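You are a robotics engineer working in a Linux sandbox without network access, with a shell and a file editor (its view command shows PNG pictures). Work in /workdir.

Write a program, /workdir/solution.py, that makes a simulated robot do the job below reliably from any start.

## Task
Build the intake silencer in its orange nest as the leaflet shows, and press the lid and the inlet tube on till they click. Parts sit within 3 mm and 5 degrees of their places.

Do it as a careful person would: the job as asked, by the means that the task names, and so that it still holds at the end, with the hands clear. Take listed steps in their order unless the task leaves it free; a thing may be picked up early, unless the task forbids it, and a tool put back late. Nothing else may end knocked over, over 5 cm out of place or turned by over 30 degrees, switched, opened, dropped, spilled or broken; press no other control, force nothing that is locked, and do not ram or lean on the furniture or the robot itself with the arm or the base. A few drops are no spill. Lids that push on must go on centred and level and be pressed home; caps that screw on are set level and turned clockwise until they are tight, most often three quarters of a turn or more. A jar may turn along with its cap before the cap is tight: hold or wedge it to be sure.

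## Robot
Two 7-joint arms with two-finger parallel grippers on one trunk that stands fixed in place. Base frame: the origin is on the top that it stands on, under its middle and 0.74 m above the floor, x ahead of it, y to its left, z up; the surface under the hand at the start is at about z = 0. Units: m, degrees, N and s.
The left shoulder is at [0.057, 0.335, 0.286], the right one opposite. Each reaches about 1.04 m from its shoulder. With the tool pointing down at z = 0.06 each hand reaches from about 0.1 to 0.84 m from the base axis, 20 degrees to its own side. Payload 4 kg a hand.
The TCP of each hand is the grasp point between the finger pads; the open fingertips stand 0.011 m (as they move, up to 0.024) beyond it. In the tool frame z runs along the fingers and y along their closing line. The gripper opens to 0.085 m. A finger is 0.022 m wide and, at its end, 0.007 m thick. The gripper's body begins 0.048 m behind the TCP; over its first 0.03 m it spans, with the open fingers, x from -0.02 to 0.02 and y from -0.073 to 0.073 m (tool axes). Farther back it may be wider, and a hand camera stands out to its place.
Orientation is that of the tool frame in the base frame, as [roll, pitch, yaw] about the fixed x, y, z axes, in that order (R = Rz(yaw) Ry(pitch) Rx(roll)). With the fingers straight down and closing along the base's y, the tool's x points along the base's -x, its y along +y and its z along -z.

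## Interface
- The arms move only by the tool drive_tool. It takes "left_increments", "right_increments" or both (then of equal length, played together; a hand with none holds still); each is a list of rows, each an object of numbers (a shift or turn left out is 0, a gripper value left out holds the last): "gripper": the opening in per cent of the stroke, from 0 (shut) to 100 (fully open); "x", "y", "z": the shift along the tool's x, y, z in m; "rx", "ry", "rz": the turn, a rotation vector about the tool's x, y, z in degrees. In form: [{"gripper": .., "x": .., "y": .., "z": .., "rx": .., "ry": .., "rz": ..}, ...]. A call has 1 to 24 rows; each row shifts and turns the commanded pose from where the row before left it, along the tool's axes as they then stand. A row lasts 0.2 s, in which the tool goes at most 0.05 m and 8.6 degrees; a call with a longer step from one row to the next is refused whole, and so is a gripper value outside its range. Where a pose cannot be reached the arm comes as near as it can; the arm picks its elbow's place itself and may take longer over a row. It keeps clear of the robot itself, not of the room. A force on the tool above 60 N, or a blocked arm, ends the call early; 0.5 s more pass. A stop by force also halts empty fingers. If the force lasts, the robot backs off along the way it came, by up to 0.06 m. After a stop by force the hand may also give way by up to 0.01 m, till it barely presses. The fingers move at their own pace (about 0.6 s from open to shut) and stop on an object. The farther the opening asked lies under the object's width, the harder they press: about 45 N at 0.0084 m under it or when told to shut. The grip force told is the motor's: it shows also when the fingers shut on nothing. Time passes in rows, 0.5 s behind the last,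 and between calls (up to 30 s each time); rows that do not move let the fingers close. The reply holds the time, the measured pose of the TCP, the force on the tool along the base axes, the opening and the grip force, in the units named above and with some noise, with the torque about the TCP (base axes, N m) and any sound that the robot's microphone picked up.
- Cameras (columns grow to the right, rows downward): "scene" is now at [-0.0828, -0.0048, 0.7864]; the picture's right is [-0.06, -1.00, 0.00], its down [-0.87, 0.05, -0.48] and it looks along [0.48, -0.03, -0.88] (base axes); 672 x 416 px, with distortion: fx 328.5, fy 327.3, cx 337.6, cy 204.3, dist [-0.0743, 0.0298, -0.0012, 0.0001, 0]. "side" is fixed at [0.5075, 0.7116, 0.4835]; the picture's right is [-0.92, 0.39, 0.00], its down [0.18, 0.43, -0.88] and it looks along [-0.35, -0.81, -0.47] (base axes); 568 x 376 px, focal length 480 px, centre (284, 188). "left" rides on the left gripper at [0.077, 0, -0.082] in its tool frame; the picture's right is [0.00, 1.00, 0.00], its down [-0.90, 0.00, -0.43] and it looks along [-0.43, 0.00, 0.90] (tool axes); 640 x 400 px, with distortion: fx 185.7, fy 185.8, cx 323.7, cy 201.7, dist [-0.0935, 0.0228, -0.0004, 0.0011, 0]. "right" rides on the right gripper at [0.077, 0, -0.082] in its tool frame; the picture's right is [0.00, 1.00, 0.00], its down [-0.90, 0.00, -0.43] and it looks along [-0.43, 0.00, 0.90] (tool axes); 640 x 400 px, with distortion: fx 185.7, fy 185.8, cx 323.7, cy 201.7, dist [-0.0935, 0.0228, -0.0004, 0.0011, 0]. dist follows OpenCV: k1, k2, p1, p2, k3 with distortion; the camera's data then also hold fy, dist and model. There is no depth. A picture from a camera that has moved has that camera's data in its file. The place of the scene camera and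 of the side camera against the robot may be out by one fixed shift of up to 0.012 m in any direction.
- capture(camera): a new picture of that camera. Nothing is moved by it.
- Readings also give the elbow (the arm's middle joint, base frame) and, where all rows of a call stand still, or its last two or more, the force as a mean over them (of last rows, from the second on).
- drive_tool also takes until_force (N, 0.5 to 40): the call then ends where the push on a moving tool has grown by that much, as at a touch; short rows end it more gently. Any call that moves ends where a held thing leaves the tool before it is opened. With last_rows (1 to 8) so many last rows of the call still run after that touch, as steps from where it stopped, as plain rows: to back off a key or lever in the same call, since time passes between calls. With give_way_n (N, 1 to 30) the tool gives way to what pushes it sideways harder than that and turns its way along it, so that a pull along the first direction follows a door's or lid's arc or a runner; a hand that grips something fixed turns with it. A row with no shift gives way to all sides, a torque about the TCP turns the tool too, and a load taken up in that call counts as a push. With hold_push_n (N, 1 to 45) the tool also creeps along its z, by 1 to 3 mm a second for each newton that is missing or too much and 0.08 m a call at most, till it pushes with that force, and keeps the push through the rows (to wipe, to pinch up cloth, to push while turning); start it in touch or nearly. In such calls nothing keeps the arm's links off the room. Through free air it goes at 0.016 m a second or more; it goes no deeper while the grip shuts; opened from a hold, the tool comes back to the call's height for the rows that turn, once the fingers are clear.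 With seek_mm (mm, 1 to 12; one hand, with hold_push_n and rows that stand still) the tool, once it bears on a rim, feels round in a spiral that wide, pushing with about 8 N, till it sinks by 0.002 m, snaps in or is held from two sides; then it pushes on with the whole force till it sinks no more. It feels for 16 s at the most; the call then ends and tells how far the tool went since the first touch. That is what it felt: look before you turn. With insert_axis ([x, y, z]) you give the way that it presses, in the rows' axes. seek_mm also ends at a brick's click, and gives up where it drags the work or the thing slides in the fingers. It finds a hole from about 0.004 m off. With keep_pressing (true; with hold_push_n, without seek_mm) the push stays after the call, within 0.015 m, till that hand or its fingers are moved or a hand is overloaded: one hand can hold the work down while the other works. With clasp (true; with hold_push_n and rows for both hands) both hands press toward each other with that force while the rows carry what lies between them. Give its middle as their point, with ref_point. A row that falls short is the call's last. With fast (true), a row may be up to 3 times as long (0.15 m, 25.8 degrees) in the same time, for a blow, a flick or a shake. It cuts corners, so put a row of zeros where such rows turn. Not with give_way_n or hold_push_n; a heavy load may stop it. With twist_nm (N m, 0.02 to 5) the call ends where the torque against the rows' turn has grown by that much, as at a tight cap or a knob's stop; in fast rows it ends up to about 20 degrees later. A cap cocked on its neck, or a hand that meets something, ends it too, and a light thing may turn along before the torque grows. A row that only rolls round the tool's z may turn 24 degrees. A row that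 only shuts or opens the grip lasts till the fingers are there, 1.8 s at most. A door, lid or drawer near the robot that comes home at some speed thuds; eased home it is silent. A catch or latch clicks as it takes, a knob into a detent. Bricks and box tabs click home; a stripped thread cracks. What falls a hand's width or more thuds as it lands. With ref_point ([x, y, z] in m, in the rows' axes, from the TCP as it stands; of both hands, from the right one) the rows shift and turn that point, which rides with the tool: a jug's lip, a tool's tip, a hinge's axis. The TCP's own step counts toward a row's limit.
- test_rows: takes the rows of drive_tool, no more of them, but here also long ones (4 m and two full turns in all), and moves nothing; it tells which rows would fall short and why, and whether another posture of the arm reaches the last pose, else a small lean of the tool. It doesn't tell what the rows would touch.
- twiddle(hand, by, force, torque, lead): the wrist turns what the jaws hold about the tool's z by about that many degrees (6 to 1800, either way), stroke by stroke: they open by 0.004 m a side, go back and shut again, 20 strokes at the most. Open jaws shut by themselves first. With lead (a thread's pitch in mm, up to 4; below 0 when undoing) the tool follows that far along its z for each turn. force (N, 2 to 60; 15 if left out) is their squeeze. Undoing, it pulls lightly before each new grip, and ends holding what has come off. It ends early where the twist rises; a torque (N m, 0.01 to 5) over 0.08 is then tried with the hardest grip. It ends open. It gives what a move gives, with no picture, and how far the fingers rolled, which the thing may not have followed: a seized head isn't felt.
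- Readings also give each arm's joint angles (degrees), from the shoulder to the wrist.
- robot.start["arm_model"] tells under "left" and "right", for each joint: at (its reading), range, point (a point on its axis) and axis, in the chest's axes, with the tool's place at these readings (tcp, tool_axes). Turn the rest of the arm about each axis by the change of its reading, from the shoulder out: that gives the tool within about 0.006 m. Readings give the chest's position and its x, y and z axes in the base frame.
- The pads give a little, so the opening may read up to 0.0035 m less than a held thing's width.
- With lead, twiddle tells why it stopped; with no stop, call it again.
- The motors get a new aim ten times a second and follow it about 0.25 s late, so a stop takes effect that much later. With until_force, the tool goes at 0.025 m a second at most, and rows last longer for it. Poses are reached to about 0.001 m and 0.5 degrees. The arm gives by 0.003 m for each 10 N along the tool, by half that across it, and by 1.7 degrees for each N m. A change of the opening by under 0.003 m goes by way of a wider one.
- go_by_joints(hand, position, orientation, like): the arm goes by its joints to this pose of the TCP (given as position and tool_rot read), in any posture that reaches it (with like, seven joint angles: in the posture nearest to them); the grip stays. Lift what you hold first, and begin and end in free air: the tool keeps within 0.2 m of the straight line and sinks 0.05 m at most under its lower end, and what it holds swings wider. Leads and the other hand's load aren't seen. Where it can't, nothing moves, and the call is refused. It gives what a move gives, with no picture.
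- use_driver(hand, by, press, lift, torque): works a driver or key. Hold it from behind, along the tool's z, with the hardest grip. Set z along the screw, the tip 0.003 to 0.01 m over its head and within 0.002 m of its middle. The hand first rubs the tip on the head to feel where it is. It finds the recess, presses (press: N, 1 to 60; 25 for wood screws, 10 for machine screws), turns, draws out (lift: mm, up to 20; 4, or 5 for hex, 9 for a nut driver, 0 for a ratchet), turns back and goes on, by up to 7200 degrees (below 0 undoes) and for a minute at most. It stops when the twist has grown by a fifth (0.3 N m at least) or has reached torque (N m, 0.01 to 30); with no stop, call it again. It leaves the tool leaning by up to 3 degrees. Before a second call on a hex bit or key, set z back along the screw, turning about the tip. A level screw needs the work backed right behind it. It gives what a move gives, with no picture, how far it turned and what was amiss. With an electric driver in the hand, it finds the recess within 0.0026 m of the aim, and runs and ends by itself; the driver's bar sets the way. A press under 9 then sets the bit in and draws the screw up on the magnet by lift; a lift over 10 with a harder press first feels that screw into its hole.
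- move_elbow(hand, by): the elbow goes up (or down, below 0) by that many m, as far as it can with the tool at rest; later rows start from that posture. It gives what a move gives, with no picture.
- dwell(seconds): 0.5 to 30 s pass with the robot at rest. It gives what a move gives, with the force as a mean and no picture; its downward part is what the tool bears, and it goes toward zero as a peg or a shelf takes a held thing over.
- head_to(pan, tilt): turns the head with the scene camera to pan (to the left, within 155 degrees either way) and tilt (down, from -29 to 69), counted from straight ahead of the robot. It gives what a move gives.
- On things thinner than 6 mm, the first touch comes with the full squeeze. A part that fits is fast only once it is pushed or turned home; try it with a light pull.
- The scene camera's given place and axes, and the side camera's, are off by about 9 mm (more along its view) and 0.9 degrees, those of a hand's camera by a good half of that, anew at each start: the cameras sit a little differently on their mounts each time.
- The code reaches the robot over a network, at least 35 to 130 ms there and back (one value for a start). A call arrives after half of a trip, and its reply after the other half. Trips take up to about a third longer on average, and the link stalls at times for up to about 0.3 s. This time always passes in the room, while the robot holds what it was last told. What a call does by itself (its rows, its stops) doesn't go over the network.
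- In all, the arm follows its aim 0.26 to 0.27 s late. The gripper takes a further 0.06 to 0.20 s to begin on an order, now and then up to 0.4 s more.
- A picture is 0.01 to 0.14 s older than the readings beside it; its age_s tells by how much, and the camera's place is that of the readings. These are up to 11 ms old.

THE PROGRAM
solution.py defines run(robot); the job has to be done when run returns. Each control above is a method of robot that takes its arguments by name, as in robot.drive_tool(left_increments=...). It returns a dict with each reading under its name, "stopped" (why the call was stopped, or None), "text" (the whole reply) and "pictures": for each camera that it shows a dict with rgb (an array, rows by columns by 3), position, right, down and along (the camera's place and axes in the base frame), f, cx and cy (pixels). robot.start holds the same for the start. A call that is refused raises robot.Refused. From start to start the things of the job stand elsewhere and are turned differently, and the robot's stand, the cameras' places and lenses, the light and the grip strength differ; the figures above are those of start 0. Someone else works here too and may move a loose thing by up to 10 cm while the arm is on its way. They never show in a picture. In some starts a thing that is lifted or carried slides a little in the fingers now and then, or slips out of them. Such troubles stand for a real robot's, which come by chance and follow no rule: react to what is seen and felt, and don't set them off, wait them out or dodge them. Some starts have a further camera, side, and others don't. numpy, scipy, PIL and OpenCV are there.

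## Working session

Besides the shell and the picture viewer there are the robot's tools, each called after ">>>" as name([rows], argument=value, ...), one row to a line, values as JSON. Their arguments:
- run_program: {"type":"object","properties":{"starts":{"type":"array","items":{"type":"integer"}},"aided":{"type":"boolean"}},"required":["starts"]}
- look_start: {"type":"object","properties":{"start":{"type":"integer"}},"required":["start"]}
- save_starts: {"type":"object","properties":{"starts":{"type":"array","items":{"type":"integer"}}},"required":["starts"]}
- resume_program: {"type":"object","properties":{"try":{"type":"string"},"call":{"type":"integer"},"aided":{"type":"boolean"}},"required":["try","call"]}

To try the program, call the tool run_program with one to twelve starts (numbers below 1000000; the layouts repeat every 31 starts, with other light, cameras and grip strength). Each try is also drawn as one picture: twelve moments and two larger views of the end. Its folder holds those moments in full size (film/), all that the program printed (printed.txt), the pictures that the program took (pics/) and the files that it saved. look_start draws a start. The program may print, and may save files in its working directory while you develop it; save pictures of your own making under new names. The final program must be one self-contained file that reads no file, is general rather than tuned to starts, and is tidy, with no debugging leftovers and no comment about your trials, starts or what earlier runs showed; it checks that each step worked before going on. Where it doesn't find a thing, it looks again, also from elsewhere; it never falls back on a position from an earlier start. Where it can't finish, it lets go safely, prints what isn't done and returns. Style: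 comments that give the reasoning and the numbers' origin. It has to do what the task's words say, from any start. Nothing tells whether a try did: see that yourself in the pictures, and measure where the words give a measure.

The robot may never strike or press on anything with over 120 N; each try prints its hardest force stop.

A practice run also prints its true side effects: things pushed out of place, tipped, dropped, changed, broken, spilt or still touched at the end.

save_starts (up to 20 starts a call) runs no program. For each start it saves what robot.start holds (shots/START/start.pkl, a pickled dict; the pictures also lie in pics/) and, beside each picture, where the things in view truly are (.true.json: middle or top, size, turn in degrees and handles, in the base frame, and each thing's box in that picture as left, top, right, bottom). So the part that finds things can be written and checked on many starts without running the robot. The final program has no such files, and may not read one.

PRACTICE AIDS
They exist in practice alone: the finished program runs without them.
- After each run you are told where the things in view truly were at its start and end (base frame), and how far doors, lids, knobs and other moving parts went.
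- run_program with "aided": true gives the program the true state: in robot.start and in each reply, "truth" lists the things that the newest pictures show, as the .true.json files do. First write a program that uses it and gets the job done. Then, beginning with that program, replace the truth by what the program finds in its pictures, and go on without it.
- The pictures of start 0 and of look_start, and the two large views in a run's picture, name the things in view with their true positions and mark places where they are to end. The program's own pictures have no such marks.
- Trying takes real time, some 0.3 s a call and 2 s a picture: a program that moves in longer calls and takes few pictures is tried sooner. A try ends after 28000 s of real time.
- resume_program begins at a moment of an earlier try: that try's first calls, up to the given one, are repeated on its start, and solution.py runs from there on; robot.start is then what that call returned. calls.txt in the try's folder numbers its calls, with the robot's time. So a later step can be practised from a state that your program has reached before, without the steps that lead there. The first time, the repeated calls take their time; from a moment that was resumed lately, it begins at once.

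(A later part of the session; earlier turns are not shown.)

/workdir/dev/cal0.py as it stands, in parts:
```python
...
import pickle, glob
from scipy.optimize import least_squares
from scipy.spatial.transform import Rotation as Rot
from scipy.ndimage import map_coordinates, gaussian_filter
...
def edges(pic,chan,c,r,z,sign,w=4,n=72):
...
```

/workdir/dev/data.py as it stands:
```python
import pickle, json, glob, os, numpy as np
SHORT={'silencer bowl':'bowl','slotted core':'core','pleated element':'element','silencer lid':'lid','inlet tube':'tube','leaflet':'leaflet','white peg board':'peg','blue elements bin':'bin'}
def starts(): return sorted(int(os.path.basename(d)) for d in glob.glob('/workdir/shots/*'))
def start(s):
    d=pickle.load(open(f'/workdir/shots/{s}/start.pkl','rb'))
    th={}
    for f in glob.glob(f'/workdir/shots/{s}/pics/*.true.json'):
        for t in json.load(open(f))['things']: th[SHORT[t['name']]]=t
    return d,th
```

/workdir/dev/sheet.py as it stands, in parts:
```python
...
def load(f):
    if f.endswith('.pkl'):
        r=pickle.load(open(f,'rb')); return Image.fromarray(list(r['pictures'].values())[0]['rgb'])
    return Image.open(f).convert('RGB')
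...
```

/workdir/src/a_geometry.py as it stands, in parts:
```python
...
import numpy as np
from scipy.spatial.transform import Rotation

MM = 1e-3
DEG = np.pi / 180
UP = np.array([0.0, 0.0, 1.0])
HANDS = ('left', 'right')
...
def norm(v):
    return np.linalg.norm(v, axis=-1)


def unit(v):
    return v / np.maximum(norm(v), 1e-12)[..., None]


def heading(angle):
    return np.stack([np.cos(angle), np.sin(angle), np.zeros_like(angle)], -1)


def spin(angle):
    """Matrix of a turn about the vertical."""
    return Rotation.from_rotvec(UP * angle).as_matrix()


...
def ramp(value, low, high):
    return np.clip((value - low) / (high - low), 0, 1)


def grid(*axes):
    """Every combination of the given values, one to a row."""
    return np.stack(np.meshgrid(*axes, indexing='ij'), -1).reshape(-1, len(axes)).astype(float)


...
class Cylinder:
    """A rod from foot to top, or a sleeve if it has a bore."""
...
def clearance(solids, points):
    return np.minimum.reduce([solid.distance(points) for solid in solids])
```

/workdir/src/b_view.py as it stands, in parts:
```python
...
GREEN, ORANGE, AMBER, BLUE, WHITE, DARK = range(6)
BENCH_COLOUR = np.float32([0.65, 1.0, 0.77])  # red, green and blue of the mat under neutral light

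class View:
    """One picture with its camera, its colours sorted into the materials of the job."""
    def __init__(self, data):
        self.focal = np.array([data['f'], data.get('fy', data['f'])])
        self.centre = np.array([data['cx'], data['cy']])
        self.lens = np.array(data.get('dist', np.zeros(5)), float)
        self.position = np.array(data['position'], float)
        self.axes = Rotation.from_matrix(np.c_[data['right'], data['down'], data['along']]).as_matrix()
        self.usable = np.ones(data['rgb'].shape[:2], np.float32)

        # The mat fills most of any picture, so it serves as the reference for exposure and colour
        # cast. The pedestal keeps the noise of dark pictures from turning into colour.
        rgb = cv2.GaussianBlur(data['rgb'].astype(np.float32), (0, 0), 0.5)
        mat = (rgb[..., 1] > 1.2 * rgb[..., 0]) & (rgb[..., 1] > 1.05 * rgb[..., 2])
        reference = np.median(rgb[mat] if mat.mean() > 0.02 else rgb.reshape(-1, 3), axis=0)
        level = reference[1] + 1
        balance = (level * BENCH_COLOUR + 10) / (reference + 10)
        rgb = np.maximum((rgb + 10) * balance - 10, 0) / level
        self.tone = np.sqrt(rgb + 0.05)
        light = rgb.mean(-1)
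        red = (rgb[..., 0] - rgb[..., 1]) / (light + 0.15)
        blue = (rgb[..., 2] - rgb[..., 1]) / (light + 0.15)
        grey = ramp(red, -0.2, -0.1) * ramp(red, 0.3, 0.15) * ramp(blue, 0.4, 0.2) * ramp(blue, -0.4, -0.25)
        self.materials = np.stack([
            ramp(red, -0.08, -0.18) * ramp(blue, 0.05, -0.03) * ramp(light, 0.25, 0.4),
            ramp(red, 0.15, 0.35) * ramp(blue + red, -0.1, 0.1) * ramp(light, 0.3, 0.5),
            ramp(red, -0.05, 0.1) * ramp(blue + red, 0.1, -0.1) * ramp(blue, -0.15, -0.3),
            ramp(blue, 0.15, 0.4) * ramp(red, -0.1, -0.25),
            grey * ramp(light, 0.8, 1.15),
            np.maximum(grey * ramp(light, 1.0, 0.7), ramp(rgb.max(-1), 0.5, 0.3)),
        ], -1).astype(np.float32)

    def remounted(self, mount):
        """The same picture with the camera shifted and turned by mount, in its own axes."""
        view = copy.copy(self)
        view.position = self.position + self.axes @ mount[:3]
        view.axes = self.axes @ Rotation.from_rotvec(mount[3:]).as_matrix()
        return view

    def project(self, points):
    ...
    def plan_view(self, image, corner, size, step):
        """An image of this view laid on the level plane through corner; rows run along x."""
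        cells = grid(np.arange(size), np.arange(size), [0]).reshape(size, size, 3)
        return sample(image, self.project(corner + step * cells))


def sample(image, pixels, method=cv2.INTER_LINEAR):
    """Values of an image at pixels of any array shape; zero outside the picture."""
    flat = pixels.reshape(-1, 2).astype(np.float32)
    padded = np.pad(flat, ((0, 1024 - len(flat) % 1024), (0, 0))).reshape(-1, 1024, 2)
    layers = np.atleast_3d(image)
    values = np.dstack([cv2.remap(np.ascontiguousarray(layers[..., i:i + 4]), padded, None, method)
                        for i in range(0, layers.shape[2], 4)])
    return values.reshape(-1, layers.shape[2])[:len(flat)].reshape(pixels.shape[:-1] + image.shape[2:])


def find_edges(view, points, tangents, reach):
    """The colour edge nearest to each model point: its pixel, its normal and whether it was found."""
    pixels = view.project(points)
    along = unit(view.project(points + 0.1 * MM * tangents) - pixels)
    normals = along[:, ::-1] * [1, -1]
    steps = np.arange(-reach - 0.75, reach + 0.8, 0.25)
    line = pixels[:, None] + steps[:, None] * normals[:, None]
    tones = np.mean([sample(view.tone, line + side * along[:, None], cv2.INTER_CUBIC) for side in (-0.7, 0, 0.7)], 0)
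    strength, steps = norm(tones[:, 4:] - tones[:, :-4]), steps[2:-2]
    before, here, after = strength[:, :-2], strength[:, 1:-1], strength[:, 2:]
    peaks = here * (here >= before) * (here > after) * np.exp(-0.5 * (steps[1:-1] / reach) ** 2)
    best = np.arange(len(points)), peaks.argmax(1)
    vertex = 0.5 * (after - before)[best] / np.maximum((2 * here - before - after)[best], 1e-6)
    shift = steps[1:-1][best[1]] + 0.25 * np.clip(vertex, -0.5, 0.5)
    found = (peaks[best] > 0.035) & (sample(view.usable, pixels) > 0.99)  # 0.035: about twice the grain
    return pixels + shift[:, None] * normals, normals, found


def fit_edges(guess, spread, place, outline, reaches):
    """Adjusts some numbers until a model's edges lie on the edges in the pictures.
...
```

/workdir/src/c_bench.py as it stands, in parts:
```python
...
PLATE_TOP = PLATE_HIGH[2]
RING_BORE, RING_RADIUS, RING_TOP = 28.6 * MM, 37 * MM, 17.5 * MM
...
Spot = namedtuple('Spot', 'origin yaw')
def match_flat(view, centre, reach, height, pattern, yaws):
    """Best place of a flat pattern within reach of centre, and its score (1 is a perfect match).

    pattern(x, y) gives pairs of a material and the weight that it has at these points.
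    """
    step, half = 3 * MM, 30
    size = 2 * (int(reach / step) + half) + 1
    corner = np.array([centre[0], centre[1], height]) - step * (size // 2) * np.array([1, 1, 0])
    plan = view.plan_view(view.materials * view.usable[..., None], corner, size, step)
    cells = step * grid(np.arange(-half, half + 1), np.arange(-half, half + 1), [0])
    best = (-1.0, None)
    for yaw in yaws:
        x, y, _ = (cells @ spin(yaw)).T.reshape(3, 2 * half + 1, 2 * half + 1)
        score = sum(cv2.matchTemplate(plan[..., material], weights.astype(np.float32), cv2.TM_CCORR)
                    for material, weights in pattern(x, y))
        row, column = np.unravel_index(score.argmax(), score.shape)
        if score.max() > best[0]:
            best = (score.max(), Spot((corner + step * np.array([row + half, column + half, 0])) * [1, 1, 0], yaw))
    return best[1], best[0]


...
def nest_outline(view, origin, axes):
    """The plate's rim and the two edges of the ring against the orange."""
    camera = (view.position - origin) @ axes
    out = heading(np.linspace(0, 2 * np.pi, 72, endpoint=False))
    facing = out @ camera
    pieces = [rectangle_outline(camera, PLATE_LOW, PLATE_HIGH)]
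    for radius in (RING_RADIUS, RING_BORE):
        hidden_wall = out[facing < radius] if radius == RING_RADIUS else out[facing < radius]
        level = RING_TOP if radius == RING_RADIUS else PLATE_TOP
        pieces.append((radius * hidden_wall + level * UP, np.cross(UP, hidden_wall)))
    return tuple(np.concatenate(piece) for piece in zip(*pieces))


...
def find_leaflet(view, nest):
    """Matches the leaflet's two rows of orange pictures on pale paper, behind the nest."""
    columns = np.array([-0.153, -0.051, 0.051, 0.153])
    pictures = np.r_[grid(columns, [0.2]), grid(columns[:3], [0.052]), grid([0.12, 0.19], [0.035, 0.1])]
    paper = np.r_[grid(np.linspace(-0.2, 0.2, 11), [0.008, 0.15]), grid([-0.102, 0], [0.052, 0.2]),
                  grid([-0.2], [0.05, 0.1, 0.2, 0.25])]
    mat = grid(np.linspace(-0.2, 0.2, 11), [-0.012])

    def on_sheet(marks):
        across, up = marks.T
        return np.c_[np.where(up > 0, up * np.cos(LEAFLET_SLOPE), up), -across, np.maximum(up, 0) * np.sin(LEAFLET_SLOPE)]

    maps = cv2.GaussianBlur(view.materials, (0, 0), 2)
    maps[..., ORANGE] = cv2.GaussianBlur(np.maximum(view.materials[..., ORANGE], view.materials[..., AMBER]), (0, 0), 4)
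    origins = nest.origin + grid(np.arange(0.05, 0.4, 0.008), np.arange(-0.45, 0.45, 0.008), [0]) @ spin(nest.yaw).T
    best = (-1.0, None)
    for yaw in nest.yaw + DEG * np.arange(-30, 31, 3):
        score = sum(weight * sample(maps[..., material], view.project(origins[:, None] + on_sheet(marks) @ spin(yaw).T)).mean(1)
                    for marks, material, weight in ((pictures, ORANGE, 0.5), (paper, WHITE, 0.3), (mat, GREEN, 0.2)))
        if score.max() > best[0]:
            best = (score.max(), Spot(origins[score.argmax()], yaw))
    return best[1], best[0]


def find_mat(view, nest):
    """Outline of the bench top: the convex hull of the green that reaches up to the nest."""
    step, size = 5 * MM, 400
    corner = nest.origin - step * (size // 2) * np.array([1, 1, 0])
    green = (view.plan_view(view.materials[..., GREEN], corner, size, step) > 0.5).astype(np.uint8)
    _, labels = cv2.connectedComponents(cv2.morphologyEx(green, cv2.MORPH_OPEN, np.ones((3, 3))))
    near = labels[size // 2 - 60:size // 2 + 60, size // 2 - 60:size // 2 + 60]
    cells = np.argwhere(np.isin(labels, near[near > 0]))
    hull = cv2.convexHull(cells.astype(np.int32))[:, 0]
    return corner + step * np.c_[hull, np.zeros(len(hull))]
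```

View /tmp/a.png

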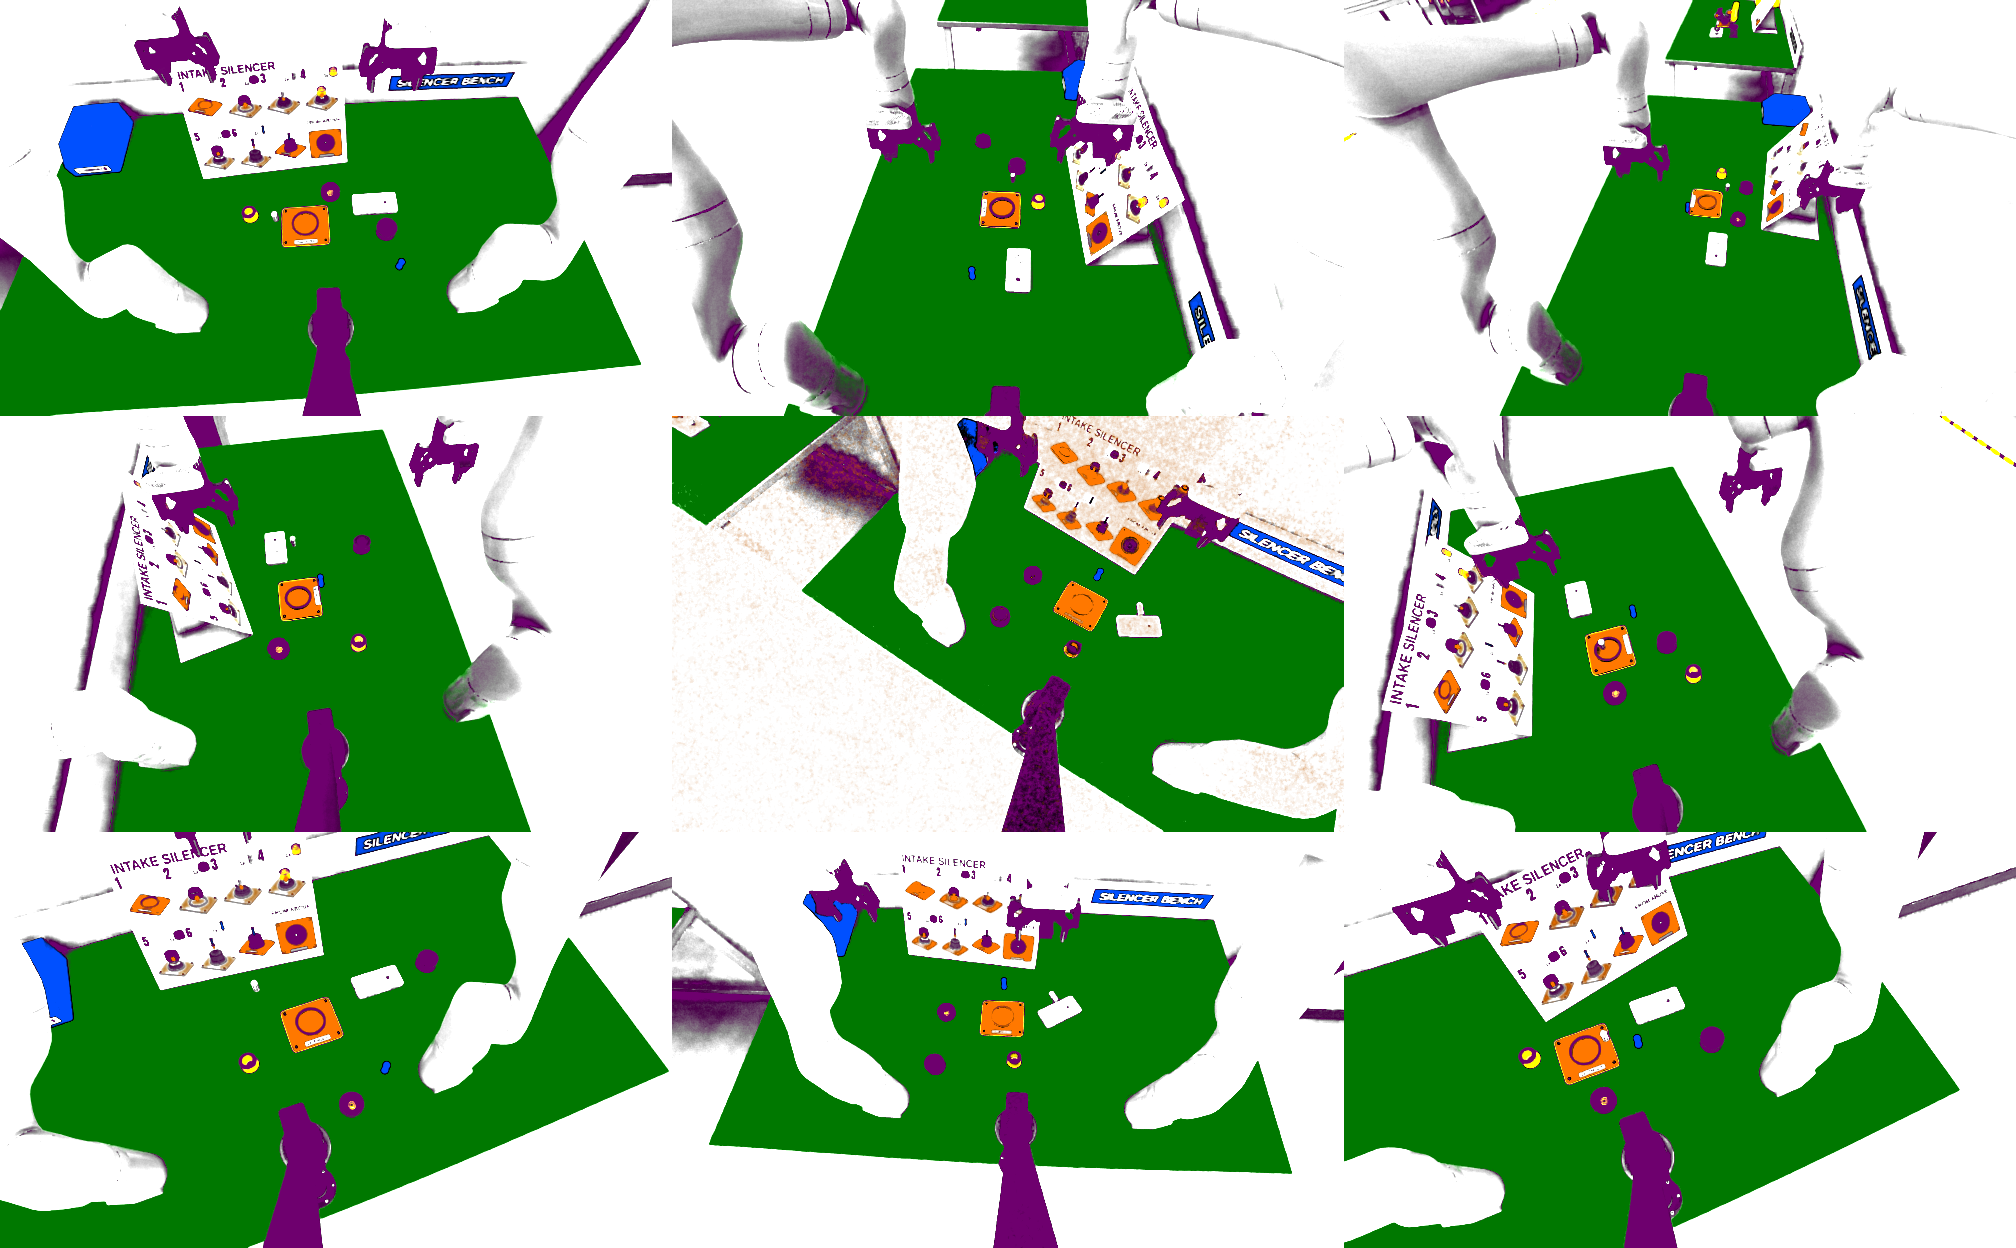

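```bash
cd /workdir/dev; cat > /tmp/c.py <<'E'
import sys,time; sys.path.insert(0,'/workdir/dev')
from data import *
src=''.join(open('/workdir/src/'+f).read() for f in ('a_geometry.py','b_view.py','c_bench.py')); exec(src)
rows=[]
for s in starts():
    d,th=start(s)
    for c in ('scene','left','right'):
        p=d['pictures'][c]; v=View(p); rgb=cv2.GaussianBlur(p['rgb'].astype(np.float32),(0,0),.5)
        mat=(rgb[...,1]>1.2*rgb[...,0])&(rgb[...,1]>1.05*rgb[...,2]); T=np.median(rgb[mat],0)
        if 'peg' not in th: continue
        b,sc=match_flat(v,th['peg']['centre'],0.04,0.012,board_pattern,DEG*np.arange(0,180,10))
        if sc<0.65: continue
        W=np.median(sample(rgb,v.project(b.origin+grid(np.linspace(-.05,.05,9),np.linspace(-.02,.02,5),[.012])@spin(b.yaw).T)),0)
        rows.append(np.r_[s,T,W,mat.mean()])
rows=np.array(rows); rows=rows[rows[:,2].argsort()]
for r in rows[list(range(10))+list(range(10,len(rows),5))+[-1]]: print(int(r[0]),np.round(r[1:4]),np.round(r[4:7]),'T/W',np.round(r[1:4]/r[4:7]/(r[2]/r[5]),2),'W/T',round(r[5]/r[2],2),round(r[7],2))
for ped in (0,5,10,15,20,25):
    q=(rows[:,1:4]+ped)/(rows[:,4:7]+ped); g=q[:,1].copy(); q/=q[:,1:2]; print(ped,q.mean(0).round(3),q.std(0).round(3),(1/g).mean().round(2),(1/g).std().round(2))
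E
python3 /tmp/c.py
```

```text
23 [14. 26. 18.] [62. 59. 57.] T/W [0.51 1.   0.72] W/T 2.27 0.37
85 [27. 47. 35.] [97. 97. 93.] T/W [0.57 1.   0.76] W/T 2.06 0.33
119 [37. 60. 45.] [125. 120. 115.] T/W [0.59 1.   0.78] W/T 2.0 0.4
25 [46. 65. 47.] [140. 131. 119.] T/W [0.65 1.   0.8 ] W/T 2.01 0.3
26 [47. 71. 52.] [152. 144. 132.] T/W [0.62 1.   0.79] W/T 2.02 0.33
6 [46. 71. 51.] [153. 144. 132.] T/W [0.61 1.   0.78] W/T 2.01 0.5
12 [48. 72. 58.] [151. 147. 146.] T/W [0.66 1.   0.82] W/T 2.05 0.35
1002 [46. 72. 54.] [148. 143. 135.] T/W [0.61 1.   0.79] W/T 1.98 0.36
27 [47. 74. 54.] [150. 144. 135.] T/W [0.61 1.   0.78] W/T 1.96 0.36
7 [53. 74. 55.] [158. 147. 135.] T/W [0.66 1.   0.81] W/T 1.98 0.26
0 [50. 74. 59.] [145. 142. 139.] T/W [0.66 1.   0.81] W/T 1.91 0.38
10 [50. 76. 55.] [161. 151. 139.] T/W [0.62 1.   0.79] W/T 1.99 0.42
12 [47. 77. 62.] [155. 154. 157.] T/W [0.61 1.   0.79] W/T 2.0 0.35
17 [48. 78. 61.] [156. 155. 153.] T/W [0.61 1.   0.79] W/T 1.99 0.42
27 [55. 79. 59.] [158. 150. 139.] T/W [0.66 1.   0.81] W/T 1.89 0.46
32 [53. 80. 63.] [159. 156. 153.] T/W [0.65 1.   0.81] W/T 1.96 0.53
20 [55. 80. 64.] [157. 152. 148.] T/W [0.67 1.   0.82] W/T 1.9 0.43
55 [54. 80. 58.] [162. 150. 138.] T/W [0.62 1.   0.79] W/T 1.87 0.46
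57 [56. 82. 64.] [165. 160. 154.] T/W [0.66 1.   0.81] W/T 1.96 0.48
1001 [58. 83. 60.] [174. 163. 147.] T/W [0.65 1.   0.8 ] W/T 1.96 0.54
88 [55. 85. 69.] [161. 162. 161.] T/W [0.65 1.   0.82] W/T 1.92 0.49
55 [62. 86. 64.] [174. 163. 150.] T/W [0.67 1.   0.81] W/T 1.9 0.41
4 [56. 86. 67.] [182. 172. 169.] T/W [0.62 1.   0.79] W/T 2.0 0.45
24 [54. 87. 68.] [158. 158. 154.] T/W [0.63 1.   0.8 ] W/T 1.82 0.36
31 [62. 88. 67.] [184. 173. 165.] T/W [0.66 1.   0.81] W/T 1.97 0.45
26 [68. 89. 63.] [195. 172. 151.] T/W [0.67 1.   0.81] W/T 1.94 0.44
16 [61. 89. 71.] [173. 170. 164.] T/W [0.67 1.   0.82] W/T 1.9 0.49
14 [62. 91. 69.] [181. 174. 163.] T/W [0.66 1.   0.81] W/T 1.91 0.39
7 [59. 92. 69.] [179. 174. 164.] T/W [0.62 1.   0.8 ] W/T 1.9 0.42
3 [53. 93. 76.] [166. 178. 180.] T/W [0.62 1.   0.81] W/T 1.91 0.51
11 [62. 95. 78.] [183. 186. 187.] T/W [0.66 1.   0.82] W/T 1.96 0.47
16 [61. 96. 74.] [191. 188. 181.] T/W [0.62 1.   0.8 ] W/T 1.96 0.43
25 [61. 97. 72.] [196. 191. 179.] T/W [0.61 1.   0.79] W/T 1.96 0.32
33 [ 74. 100.  85.] [186. 182. 182.] T/W [0.72 1.   0.85] W/T 1.83 0.37
22 [ 73. 104.  80.] [211. 197. 188.] T/W [0.66 1.   0.81] W/T 1.9 0.38
1004 [ 75. 108.  90.] [196. 199. 197.] T/W [0.71 1.   0.84] W/T 1.85 0.31
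1005 [ 89. 123.  97.] [217. 214. 201.] T/W [0.71 1.   0.84] W/T 1.73 0.38
1005 [ 89. 123.  97.] [217. 214. 201.] T/W [0.71 1.   0.84] W/T 1.73 0.38
0 [0.65  1.    0.808] [0.033 0.    0.018] 1.93 0.07
5 [0.668 1.    0.82 ] [0.029 0.    0.015] 1.88 0.05
10 [0.685 1.    0.831] [0.026 0.    0.014] 1.83 0.05
15 [0.7   1.    0.841] [0.024 0.    0.013] 1.79 0.04
20 [0.713 1.    0.849] [0.022 0.    0.012] 1.75 0.04
25 [0.726 1.    0.857] [0.021 0.    0.011] 1.72 0.04
```

```bash
cd /workdir/src; python3 - <<'E'
s=open('b_view.py').read()
s=s.replace("BENCH_COLOUR = np.float32([0.65, 1.0, 0.77])  # red, green and blue of the mat under neutral light",
"MAT_COLOUR = np.float32([0.71, 1.0, 0.85])  # red, green and blue of the mat against white paper\nPEDESTAL = 20  # added to pixel values, it makes that ratio the same at any exposure")
s=s.replace("""        # The mat fills most of any picture, so it serves as the reference for exposure and colour
        # cast. The pedestal keeps the noise of dark pictures from turning into colour.
""","""        # The mat fills much of any picture, so it is the reference for exposure and colour cast.
""")
s=s.replace("""        balance = (level * BENCH_COLOUR + 10) / (reference + 10)
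        rgb = np.maximum((rgb + 10) * balance - 10, 0) / level
""","""        balance = (level + PEDESTAL) * MAT_COLOUR / (reference + PEDESTAL)
        rgb = np.maximum((rgb + PEDESTAL) * balance - PEDESTAL, 0) / level
""")
open('b_view.py','w').write(s)
s=open('c_bench.py').read()
s=s.replace("""    for radius in (RING_RADIUS, RING_BORE):
        hidden_wall = out[facing < radius] if radius == RING_RADIUS else out[facing < radius]
        level = RING_TOP if radius == RING_RADIUS else PLATE_TOP
        pieces.append((radius * hidden_wall + level * UP, np.cross(UP, hidden_wall)))
""","""    for radius, level in ((RING_RADIUS, RING_TOP), (RING_BORE, PLATE_TOP)):
        far_side = out[facing < radius]
        pieces.append((radius * far_side + level * UP, np.cross(UP, far_side)))
""")
s+='''def calibrate(views, nest):
    """A hand camera's mounting error and the nest's true place, from several views of the nest.

    The tool's readings are exact, so whatever changes with the hand's turn and height is due to
    the mount. Returns the mount, the nest and the share of the outline that fits.
    """
    def seen_from(view):
        spot, _ = match_flat(view, nest.origin, 0.05, 0.013, nest_pattern, nest.yaw + DEG * np.array([-5, 0, 5]))
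        x, _ = fit_edges([*spot.origin, spot.yaw], np.array([5 * MM, 5 * MM, 15 * MM, 4 * DEG]),
                         lambda x: ([view], x[:3], spin(x[3])), nest_outline, (6, 5, 4, 3, 2, 2))
        return view.project(x[:3] + corners @ spin(x[3]).T)

    def place(x):
        return [view.remounted(x[:6]) for view in views], np.r_[x[6:8], 0], spin(x[8])

    def misses(x):
        moved, origin, axes = place(x)
        seen = np.array([view.project(origin + corners @ axes.T) for view in moved])
        return np.r_[(seen - marks).ravel(), (x - guess) / spread]

    # Each view is fitted alone first, which needs no calibration and gives the joint fit its start.
    corners = grid([-0.04, 0.04], [-0.04, 0.04], [PLATE_TOP])
    marks = np.array([seen_from(view) for view in views])
    guess = np.r_[np.zeros(6), nest.origin[:2], nest.yaw]
    spread = np.r_[5 * MM, 5 * MM, 12 * MM, np.full(3, DEG), 20 * MM, 20 * MM, 4 * DEG]
    x = least_squares(misses, guess, x_scale=spread, loss='soft_l1').x
    x, fit = fit_edges(x, spread, place, nest_outline, (3, 2, 1.5, 1.5))
    return x[:6], Spot(np.r_[x[6:8], 0], x[8]), fit


'''
open('c_bench.py','w').write(s)
s=open('a_geometry.py').read()
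s=s.replace("from scipy.spatial","from scipy.optimize import least_squares\nfrom scipy.spatial")
open('a_geometry.py','w').write(s)
E
cat > d_parts.py <<'E'
# ----------------------------------------------------------------------------------- the parts

State = namedtuple('State', 'foot axis')  # middle of a part's underside, and the way to its top


def axes_along(axis):
    """Some right-handed axes whose third is the given one; the parts look the same all round."""
    side = unit(np.cross(axis, UP if abs(axis[2]) < 0.7 else [1, 0, 0]))
    return np.c_[side, np.cross(axis, side), axis]


class Part:
    """A body of revolution; all sizes are given in mm.

    profile: its section, from the foot round the outside to the top, as radius, height and the
        material of the face that begins there.
    rings: circles inside the silhouette that show well, as radius and height.
    seat: height of its foot when it is home; entry: the height from which on it can touch anything.
    width, grips, over: the diameter to grip, the heights for that (the best first), and how far the
        fingertips reach past that height.
    snaps: whether it has to be pressed past a catch.
    """

    def __init__(self, name, profile, rings, bore, seat, entry, width, grips, over, snaps=False):
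        self.name, self.snaps = name, snaps
        self.bore, self.seat, self.entry, self.width, self.over = np.multiply([bore, seat, entry, width, over], MM)
        self.grips = np.multiply(grips, MM)
        corners = np.array([corner[:2] for corner in profile]) * MM
        self.radius, self.height = corners.max(0)
        self.faces = list(zip(corners, np.roll(corners, -1, 0)))
        self.colours = sorted({corner[2] for corner in profile})

        # The section on a 0.1 mm raster, shrunk by 0.3 mm so that grazing rays do not count as hidden.
        self.filled = np.zeros((500, 300), np.uint8)
        cv2.fillPoly(self.filled, [np.round(corners / MM * 10 + [0, 10]).astype(np.int32)], 1)
        self.filled = cv2.erode(self.filled, np.ones((7, 7)))

        def circle(radius, height, spacing):
            out = heading(np.linspace(0, 2 * np.pi, int(8 + 2 * np.pi * radius / spacing), endpoint=False))
            return radius * out + height * UP, out

        spacing = (self.radius + self.height) / 30
        self.rims = [np.concatenate(c) for c in zip(*(circle(*corner, spacing) for corner in corners if corner[0] > 0))]
        self.rings = [np.concatenate(c) for c in zip(*(circle(r * MM, z * MM, spacing) for r, z in rings))]
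        skin = []
        for (start, end), corner in zip(self.faces, profile):
            if start[0] or end[0]:
                count, (dr, dz) = int(np.ceil(norm(end - start) / (2.5 * spacing))), end - start
                for radius, height in start + (end - start) * ((np.arange(count) + 0.5) / count)[:, None]:
                    points, out = circle(radius, height, 2.5 * spacing)
                    skin.append((points, (dz * out - dr * UP) * radius / (count * len(out)), np.full(len(out), corner[2])))
        self.skin, self.areas, self.skin_colours = (np.concatenate(c) for c in zip(*skin))

    def middle(self, state):
        return state.foot + state.axis * self.height / 2

    def solid(self, state, margin=0.0):
        return Cylinder(state.foot, state.foot + state.axis * self.height, self.radius, self.bore or -1.0, margin)

    def crosses(self, points, directions):
        """Whether rays from points on the surface pass through the part."""
        along = points[:, None] + np.arange(0.4 * MM, 2 * self.radius + self.height, 0.8 * MM)[:, None] * directions[:, None]
        rows = np.clip(along[..., 2] * 1e4 + 10.5, 0, 499).astype(int)
        columns = np.minimum(np.hypot(along[..., 0], along[..., 1]) * 1e4 + 0.5, 299).astype(int)
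        return self.filled[rows, columns].any(1)

    def silhouette(self, camera):
        """Points and tangents of the outline that a camera sees, all in the part's own axes."""
        points, tangents = [self.rims[0]], [np.cross(UP, self.rims[1])]
        for start, end in self.faces:
            dr, dz = end - start
            if dz > 2 * MM:
                radius, height = np.linspace(start, end, int(dz / (1.5 * MM)) + 2)[1:-1].T
                cosine = (start[0] + dr / dz * (camera[2] - start[1])) / max(np.hypot(*camera[:2]), 1e-9)
                for side in (-1, 1) if abs(cosine) < 1 else ():
                    out = heading(np.arctan2(camera[1], camera[0]) + side * np.arccos(cosine))
                    points.append(radius[:, None] * out + height[:, None] * UP)
                    tangents.append(np.tile(unit(dr * out + dz * UP), (len(radius), 1)))
        points, tangents = np.concatenate(points), np.concatenate(tangents)
        sight = unit(camera - points)
        free = ~self.crosses(points, sight) & ~self.crosses(points, -sight)
        return points[free], tangents[free]

    def outline(self, view, origin, axes, covers):
        camera = (view.position - origin) @ axes
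        points, tangents = self.silhouette(camera)
        shown = ~self.crosses(self.rings[0], unit(camera - self.rings[0]))
        points, tangents = np.r_[points, self.rings[0][shown]], np.r_[tangents, np.cross(UP, self.rings[1][shown])]
        shown = in_sight(view.position, origin + points @ axes.T, covers)
        return points[shown], tangents[shown]

    def rate(self, views, state, shifts, covers):
        """How well the pictures bear out this state, shifted by each of the shifts: 0 to 1."""
        axes, scores = axes_along(state.axis), []
        for view in views:
            camera = (view.position - state.foot) @ axes
            middle = self.middle(state)
            slide = (view.project(middle + shifts) - view.project(middle))[:, None]

            sight = unit(camera - self.skin)
            weights = (self.areas * sight).sum(1)
            shown = weights > 0
            shown[shown] = ~self.crosses(self.skin[shown], sight[shown])
            shown[shown] = in_sight(view.position, state.foot + self.skin[shown] @ axes.T, covers)
            pixels = view.project(state.foot + self.skin[shown] @ axes.T) + slide
            usable = sample(view.usable, pixels) * weights[shown]
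            right = sample(view.materials, pixels)[:, np.arange(shown.sum()), self.skin_colours[shown]]
            colour = (right * usable).sum(1) / np.maximum(usable.sum(1), 0.5 * weights[shown].sum() + 1e-12)

            points, tangents = self.outline(view, state.foot, axes, covers)
            pixels = view.project(state.foot + points @ axes.T)
            normals = unit(view.project(state.foot + (points + 0.1 * MM * tangents) @ axes.T) - pixels)[:, ::-1] * [1, -1]
            usable = sample(view.usable, pixels + slide)
            step = norm(sample(view.tone, pixels + 1.2 * normals + slide) - sample(view.tone, pixels - 1.2 * normals + slide))
            edge = (ramp(step, 0.02, 0.2) * usable).sum(1) / np.maximum(usable.sum(1), 0.5 * len(points) + 1)
            scores.append(colour ** 2 * edge)
        return np.mean(scores, 0)

    def refine(self, views, state, covers, free, reaches=(3, 2, 1.5, 1.5)):
        """Fits the part's edges. free holds rows of a shift and a tipping of the axis that it may make."""
        middle, axes = self.middle(state), axes_along(state.axis)

        def place(x):
            change = x @ free
            turned = Rotation.from_rotvec(change[3:]).as_matrix() @ axes
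            return views, middle + change[:3] - turned[:, 2] * self.height / 2, turned

        x, fit = fit_edges(np.zeros(len(free)), np.ones(len(free)), place,
                           lambda view, origin, turned: self.outline(view, origin, turned, covers), reaches)
        _, foot, turned = place(x)
        return State(foot, turned[:, 2]), fit


def in_sight(camera, points, covers):
    """Whether none of the solids near these points hides them."""
    if not covers:
        return np.ones(len(points), bool)
    along = points[:, None] + np.arange(1, 70, 2.5)[:, None] * MM * unit(camera - points)[:, None]
    return clearance(covers, along).min(1) > -0.3 * MM


# In the leaflet's order. The sizes are read off the parts; the seats follow from the stack: the bowl
# on the plate, core and element on its 4 mm floor, the lid on its shoulder, the tube on the collar.
# The fingertips have to end above the nest's ring (bowl) or the bowl's rim (core and element).
BOWL = Part('bowl', [(0, 0, DARK), (28, 0, DARK), (28, 17, DARK), (26, 17, DARK), (26, 25, DARK), (22.5, 25, DARK),
                     (22.5, 4, DARK), (6.5, 4, ORANGE), (4, 4, DARK), (0, 4, DARK)],
            rings=[(6.5, 4)], bore=22.5, seat=10, entry=17.5, width=56, grips=(15, 18, 10), over=5)
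CORE = Part('core', [(0, 0, WHITE), (8, 0, WHITE), (8, 32, WHITE), (5, 36, WHITE), (0, 36, WHITE)],
            rings=[(5, 36)], bore=0, seat=14, entry=20, width=16, grips=(26, 29, 18), over=6)
ELEMENT = Part('element', [(11.5, 0, DARK), (21, 0, DARK), (21, 3, AMBER), (21, 28, DARK), (21, 31, DARK),
                           (11.5, 31, DARK), (11.5, 29, AMBER), (11.5, 2, DARK)],
               rings=[(21, 28), (21, 3), (11.5, 31), (11.5, 0)], bore=11.5, seat=14, entry=35, width=42, grips=(28, 31, 16), over=4.5)
LID = Part('lid', [(26, 0, DARK), (28, 0, DARK), (28, 28, DARK), (25, 31, DARK), (9, 31, DARK), (9, 37, DARK),
                   (5.2, 37, DARK), (5.2, 27, DARK), (26, 27, DARK)],
           rings=[(17, 31), (21, 31)], bore=0, seat=28, entry=37, width=56, grips=(17, 20), over=7, snaps=True)
TUBE = Part('tube', [(0, 0, BLUE), (4.8, 0, BLUE), (4.8, 10, BLUE), (8, 10, BLUE), (8, 12, BLUE), (6.5, 12, BLUE),
                     (6.5, 42, BLUE), (8, 46, BLUE), (0, 46, BLUE)],
            rings=[(8, 46)], bore=0, seat=55, entry=65, width=13, grips=(28, 32), over=10, snaps=True)
PARTS = (BOWL, CORE, ELEMENT, LID, TUBE)


E
cat > /workdir/dev/lib.py <<'E'
import sys,time,glob,pickle,os; sys.path.insert(0,'/workdir/dev')
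from data import *
for _f in sorted(glob.glob('/workdir/src/[a-y]_*.py')): exec(compile(open(_f).read(),_f,'exec'))
def getpic(f): return list(pickle.load(open(f,'rb'))['pictures'].values())[0]
def mk(f,mount=None,rows=240):
    p=getpic(f); v=View(p); v.rgb=p['rgb']; v.usable[rows:]=0
    return v if mount is None else v.remounted(mount)
def tile(v,centre,pts=(),half=0.05,size=300,gamma=0.6,text=''):
    c=v.project(centre); h=max(8,v.focal[0]*half/max((centre-v.position)@v.axes[:,2],.02)); k=size/(2*h)
    M=np.array([[k,0,size/2-k*c[0]],[0,k,size/2-k*c[1]]])
    rgb=v.rgb/max(np.percentile(v.rgb,99),1); rgb=(255*np.clip(rgb,0,1)**gamma).astype(np.uint8)
    im=cv2.warpAffine(rgb,M,(size,size),flags=cv2.INTER_CUBIC)
    for P,col in pts:
        for u in v.project(P)@M[:,:2].T+M[:,2]:
            if abs(u).max()<2000: cv2.circle(im,(int(u[0]*16),int(u[1]*16)),12,col,-1,cv2.LINE_AA,4)
    cv2.putText(im,text,(3,14),0,.45,(255,255,0),1,cv2.LINE_AA)
    return im
def outl(part,v,st,covers=()):
    A=axes_along(st.axis); return st.foot+part.outline(v,st.foot,A,list(covers))[0]@A.T
def save(ims,cols=6,out='/tmp/a.png'):
    ims=list(ims); cols=min(cols,len(ims)); ims+= [np.zeros_like(ims[0])]*(-len(ims)%cols)
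    cv2.imwrite(out,np.vstack([np.hstack(ims[i:i+cols]) for i in range(0,len(ims),cols)])[...,::-1])
E
cat > /tmp/t.py <<'E'
import sys; sys.path.insert(0,'/workdir/dev')
from lib import *
R='/workdir/runs/005_start0/'; M={}
old=pickle.load(open('/workdir/dev/cal5.pkl','rb'))
for h in HANDS:
    vs=[mk(f) for f in sorted(glob.glob(R+f'c*{h}_nest.pkl'))]
    for sub in (vs,vs[::2],vs[1::2]):
        t=time.time(); m,n,fit=calibrate(sub,Spot(np.array([.29,.06,0]),0.03)); print(h,len(sub),(m[:3]*1e3).round(2),(m[3:]/DEG).round(2),(n.origin*1e3).round(2),round(n.yaw/DEG,2),round(fit,2),round(time.time()-t,1))
        M.setdefault(h,m)
    print(' old',(old[h][:3]*1e3).round(2),(old[h][3:6]/DEG).round(2),(old[h][6:8]*1e3).round(2))
pickle.dump(M,open('/tmp/M.pkl','wb'))
d,th=start(0); ims=[]
free=np.diag([5*MM]*3+[10*DEG]*3)[:5]
for part,tag,h in ((BOWL,'bowl','right'),(LID,'lid','right'),(CORE,'core','left'),(ELEMENT,'el','left'),(TUBE,'tube','left')):
    vs=[mk(f,M[h]) for f in sorted(glob.glob(R+f'c*{h}_{tag}.pkl'))]
    st=State(np.array(th[part.name]['centre'])*[1,1,0],UP); t=time.time()
    s2,fit=part.refine(vs,st,[],free); t1=time.time(); sc=part.rate(vs,s2,np.zeros((121,3)),[])[0]
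    print(part.name,((s2.foot-st.foot)*1e3).round(2),(s2.axis/DEG).round(1),round(fit,2),round(sc,2),round(t1-t,2),round(time.time()-t1,3))
    for v in vs: ims.append(tile(v,part.middle(s2),[(outl(part,v,s2),(255,0,0))],half=part.radius*.9+.018))
save(ims)
E
python3 /tmp/t.py
```

```text
left 8 [1.67 2.36 8.67] [-0.45  0.66 -0.3 ] [270.24  49.4    0.  ] 0.33 0.96 0.9
left 4 [2.07 1.92 8.81] [-0.58  0.57  0.18] [270.43  49.45   0.  ] -0.17 0.96 0.5
left 4 [2.45 3.42 8.65] [-0.06  0.31  0.04] [270.08  49.33   0.  ] -0.04 0.98 0.6
 old [1.73 2.04 8.06] [-0.56  0.64 -0.19] [270.22  49.44]
right 10 [-6.11  8.34  9.29] [ 2.04  1.4  -0.96] [269.75  49.91   0.  ] 1.93 0.46 1.3
right 5 [-7.27  4.47 12.28] [ 1.07  1.69 -1.1 ] [269.93  49.9    0.  ] 1.97 0.59 0.7
right 5 [-4.17  2.76  6.16] [-0.22  0.37  0.92] [269.52  48.22   0.  ] -0.13 0.35 0.7
 old [ 0.28 -1.83 16.94] [-0.48 -0.05 -0.16] [269.81  50.09]
bowl [2.51 1.19 0.35] [-4.6 -4.2 57. ] 0.4 0.51 0.35 0.126
lid [-0.37  0.14  0.21] [ 1.7 -1.4 57.3] 0.17 0.29 0.31 0.167
core [ 0.21 -1.18  0.42] [-0.5  1.5 57.3] 0.78 0.39 0.11 0.054
element [ 0.21 -0.22  0.05] [ 0.6 -1.3 57.3] 0.68 0.71 0.27 0.114
tube [-0.79 -0.75 -0.64] [ 1.8  2.1 57.2] 0.56 0.82 0.2 0.088
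```

View /tmp/a.png

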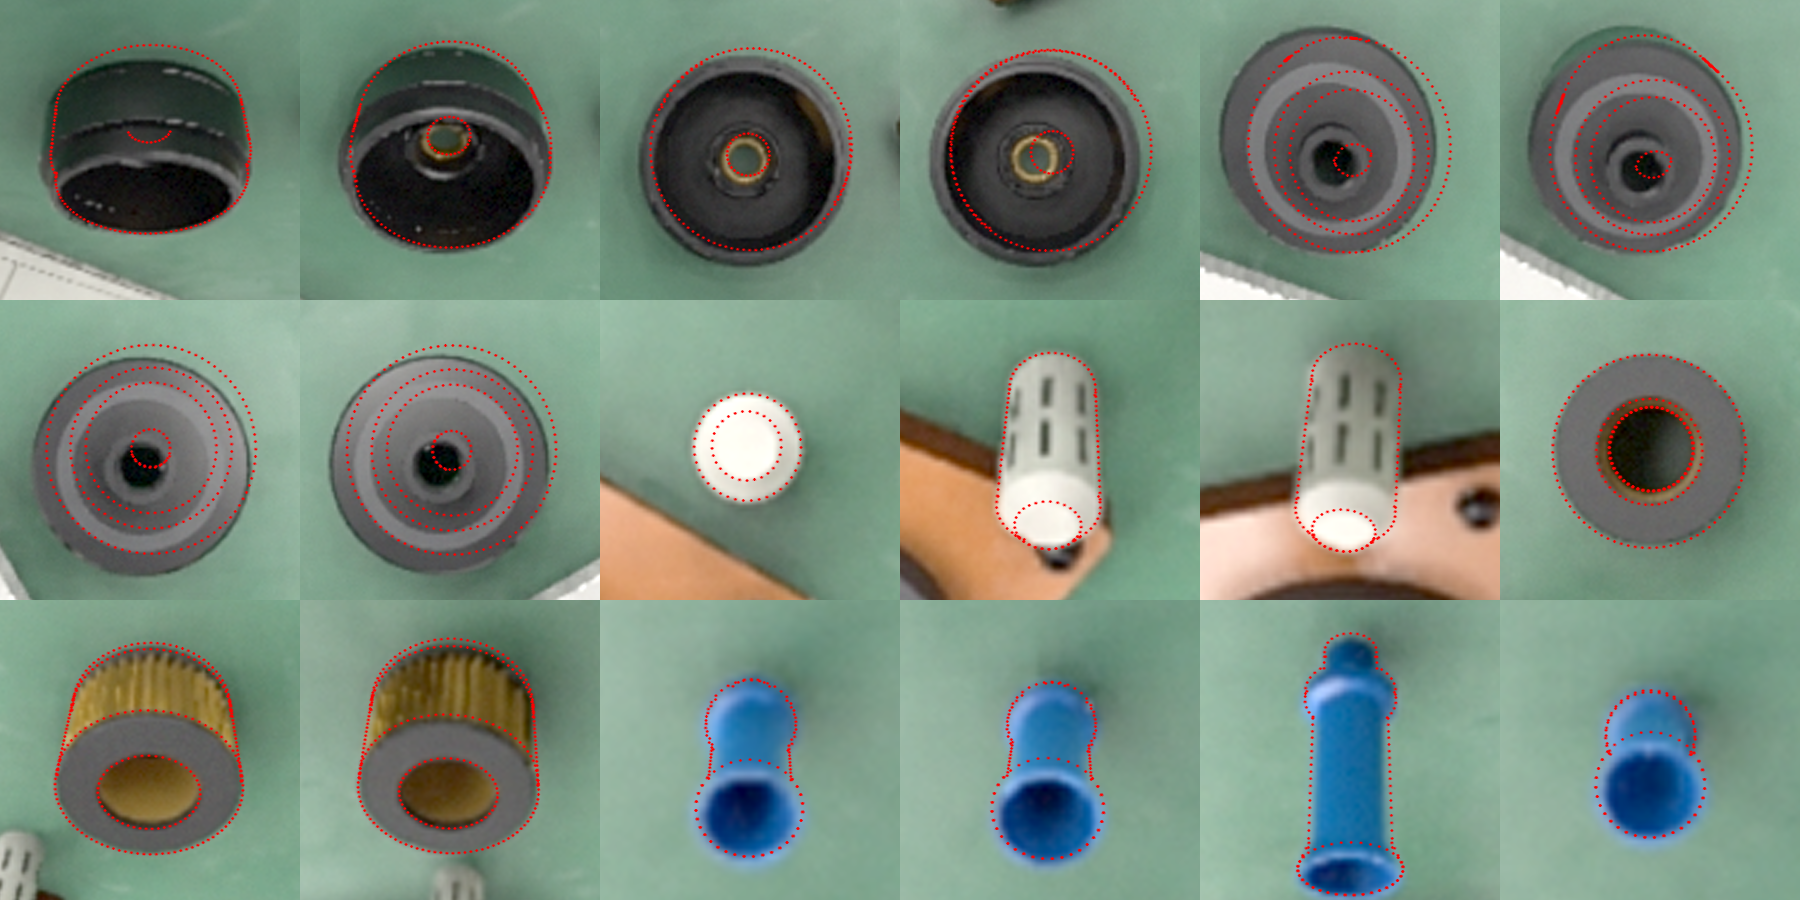

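```bash
cd /workdir/src; python3 - <<'E'
s=open('c_bench.py').read()
s=s.replace("""        spot, _ = match_flat(view, nest.origin, 0.05, 0.013, nest_pattern, nest.yaw + DEG * np.array([-5, 0, 5]))
        x, _ = fit_edges([*spot.origin, spot.yaw], np.array([5 * MM, 5 * MM, 15 * MM, 4 * DEG]),
                         lambda x: ([view], x[:3], spin(x[3])), nest_outline, (6, 5, 4, 3, 2, 2))
        return view.project(x[:3] + corners @ spin(x[3]).T)
""","""        x, _ = max((fitted_at(view, rise) for rise in np.arange(-24, 25, 8) * MM), key=lambda result: result[1])
        return view.project(x[:3] + corners @ spin(x[3]).T)
""")
s=s.replace("""    def seen_from(view):
""","""    def fitted_at(view, rise):
        spot, _ = match_flat(view, nest.origin, 0.06, PLATE_TOP + rise, nest_pattern, nest.yaw + DEG * np.array([-4, 0, 4]))
        return fit_edges([*spot.origin[:2], rise, spot.yaw], np.array([5 * MM, 5 * MM, 8 * MM, 4 * DEG]),
                         lambda x: ([view], x[:3], spin(x[3])), nest_outline, (4, 3, 2, 2))

    def seen_from(view):
""")
open('c_bench.py','w').write(s)
s=open('b_view.py').read()
i=s.index('def sample('); j=s.index('def find_edges')
s=s[:i]+'''def sample(image, pixels, method=cv2.INTER_LINEAR):
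    """Interpolated values of an image at pixels of any array shape; zero outside the picture."""
    flat = pixels.reshape(-1, 2).astype(np.float32)
    padded = np.pad(flat, ((0, 256 - len(flat) % 256), (0, 0))).reshape(-1, 256, 2)
    values = cv2.remap(image, padded, None, method).reshape(-1, *image.shape[2:])
    return values[:len(flat)].reshape(pixels.shape[:-1] + image.shape[2:])


'''+s[j:]
s=s.replace("""ramp(rgb.max(-1), 0.5, 0.3)),
        ], -1)""","""ramp(rgb.max(-1), 0.5, 0.3)),
        ])""")
open('b_view.py','w').write(s)
s=open('c_bench.py').read()
s=s.replace("""    plan = view.plan_view(view.materials * view.usable[..., None], corner, size, step)
""","""    plan = {material: view.plan_view(view.materials[material] * view.usable, corner, size, step)
            for material in (GREEN, ORANGE, WHITE, DARK)}
""").replace("plan[..., material]","plan[material]")
s=s.replace("""    maps = cv2.GaussianBlur(view.materials, (0, 0), 2)
    maps[..., ORANGE] = cv2.GaussianBlur(np.maximum(view.materials[..., ORANGE], view.materials[..., AMBER]), (0, 0), 4)
""","""    maps = {material: cv2.GaussianBlur(view.materials[material], (0, 0), 2) for material in (WHITE, GREEN)}
    maps[ORANGE] = cv2.GaussianBlur(view.materials[[ORANGE, AMBER]].max(0), (0, 0), 4)
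""").replace("maps[..., material]","maps[material]").replace("view.materials[..., GREEN]","view.materials[GREEN]")
open('c_bench.py','w').write(s)
s=open('d_parts.py').read()
s=s.replace("""            right = sample(view.materials, pixels)[:, np.arange(shown.sum()), self.skin_colours[shown]]
""","""            right = sum(sample(view.materials[colour], pixels) * (self.skin_colours[shown] == colour) for colour in self.colours)
""").replace("colour = (right * usable)","match = (right * usable)").replace("colour ** 2 * edge","match ** 2 * edge")
s=s.replace("0.8 * MM)[:, None] * directions","1.2 * MM)[:, None] * directions")
open('d_parts.py','w').write(s)
E
python3 /tmp/t.py
```

```text
left 8 [1.66 2.35 8.67] [-0.45  0.66 -0.31] [270.23  49.4    0.  ] 0.34 0.96 2.9
left 4 [2.12 1.92 8.81] [-0.58  0.56  0.16] [270.43  49.45   0.  ] -0.16 0.96 1.3
left 4 [2.46 3.41 8.64] [-0.06  0.31  0.04] [270.09  49.33   0.  ] -0.04 0.98 1.5
 old [1.73 2.04 8.06] [-0.56  0.64 -0.19] [270.22  49.44]
right 10 [ 0.32 -1.88 16.48] [-0.49 -0.06 -0.14] [269.83  50.11   0.  ] 0.44 0.98 3.5
right 5 [ 0.21 -1.73 16.57] [-0.46 -0.03 -0.08] [269.81  50.06   0.  ] 0.32 0.97 1.7
right 5 [ 1.03 -1.51 16.43] [-0.34 -0.34  0.16] [269.85  50.1    0.  ] 0.09 0.98 1.9
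 old [ 0.28 -1.83 16.94] [-0.48 -0.05 -0.16] [269.81  50.09]
bowl [-0.73 -0.44  0.19] [ 2.   2.3 57.2] 0.7 0.8 0.17 0.095
lid [ 0.2   0.05 -2.16] [-0.6 -0.4 57.3] 0.84 0.87 0.3 0.104
core [ 0.21 -1.18  0.4 ] [-0.5  1.5 57.3] 0.77 0.39 0.11 0.033
element [ 0.33 -0.14  0.25] [ 0.3 -1.2 57.3] 0.7 0.7 0.13 0.052
tube [-0.84 -0.78 -0.7 ] [ 1.9  2.1 57.2] 0.57 0.82 0.16 0.045
```

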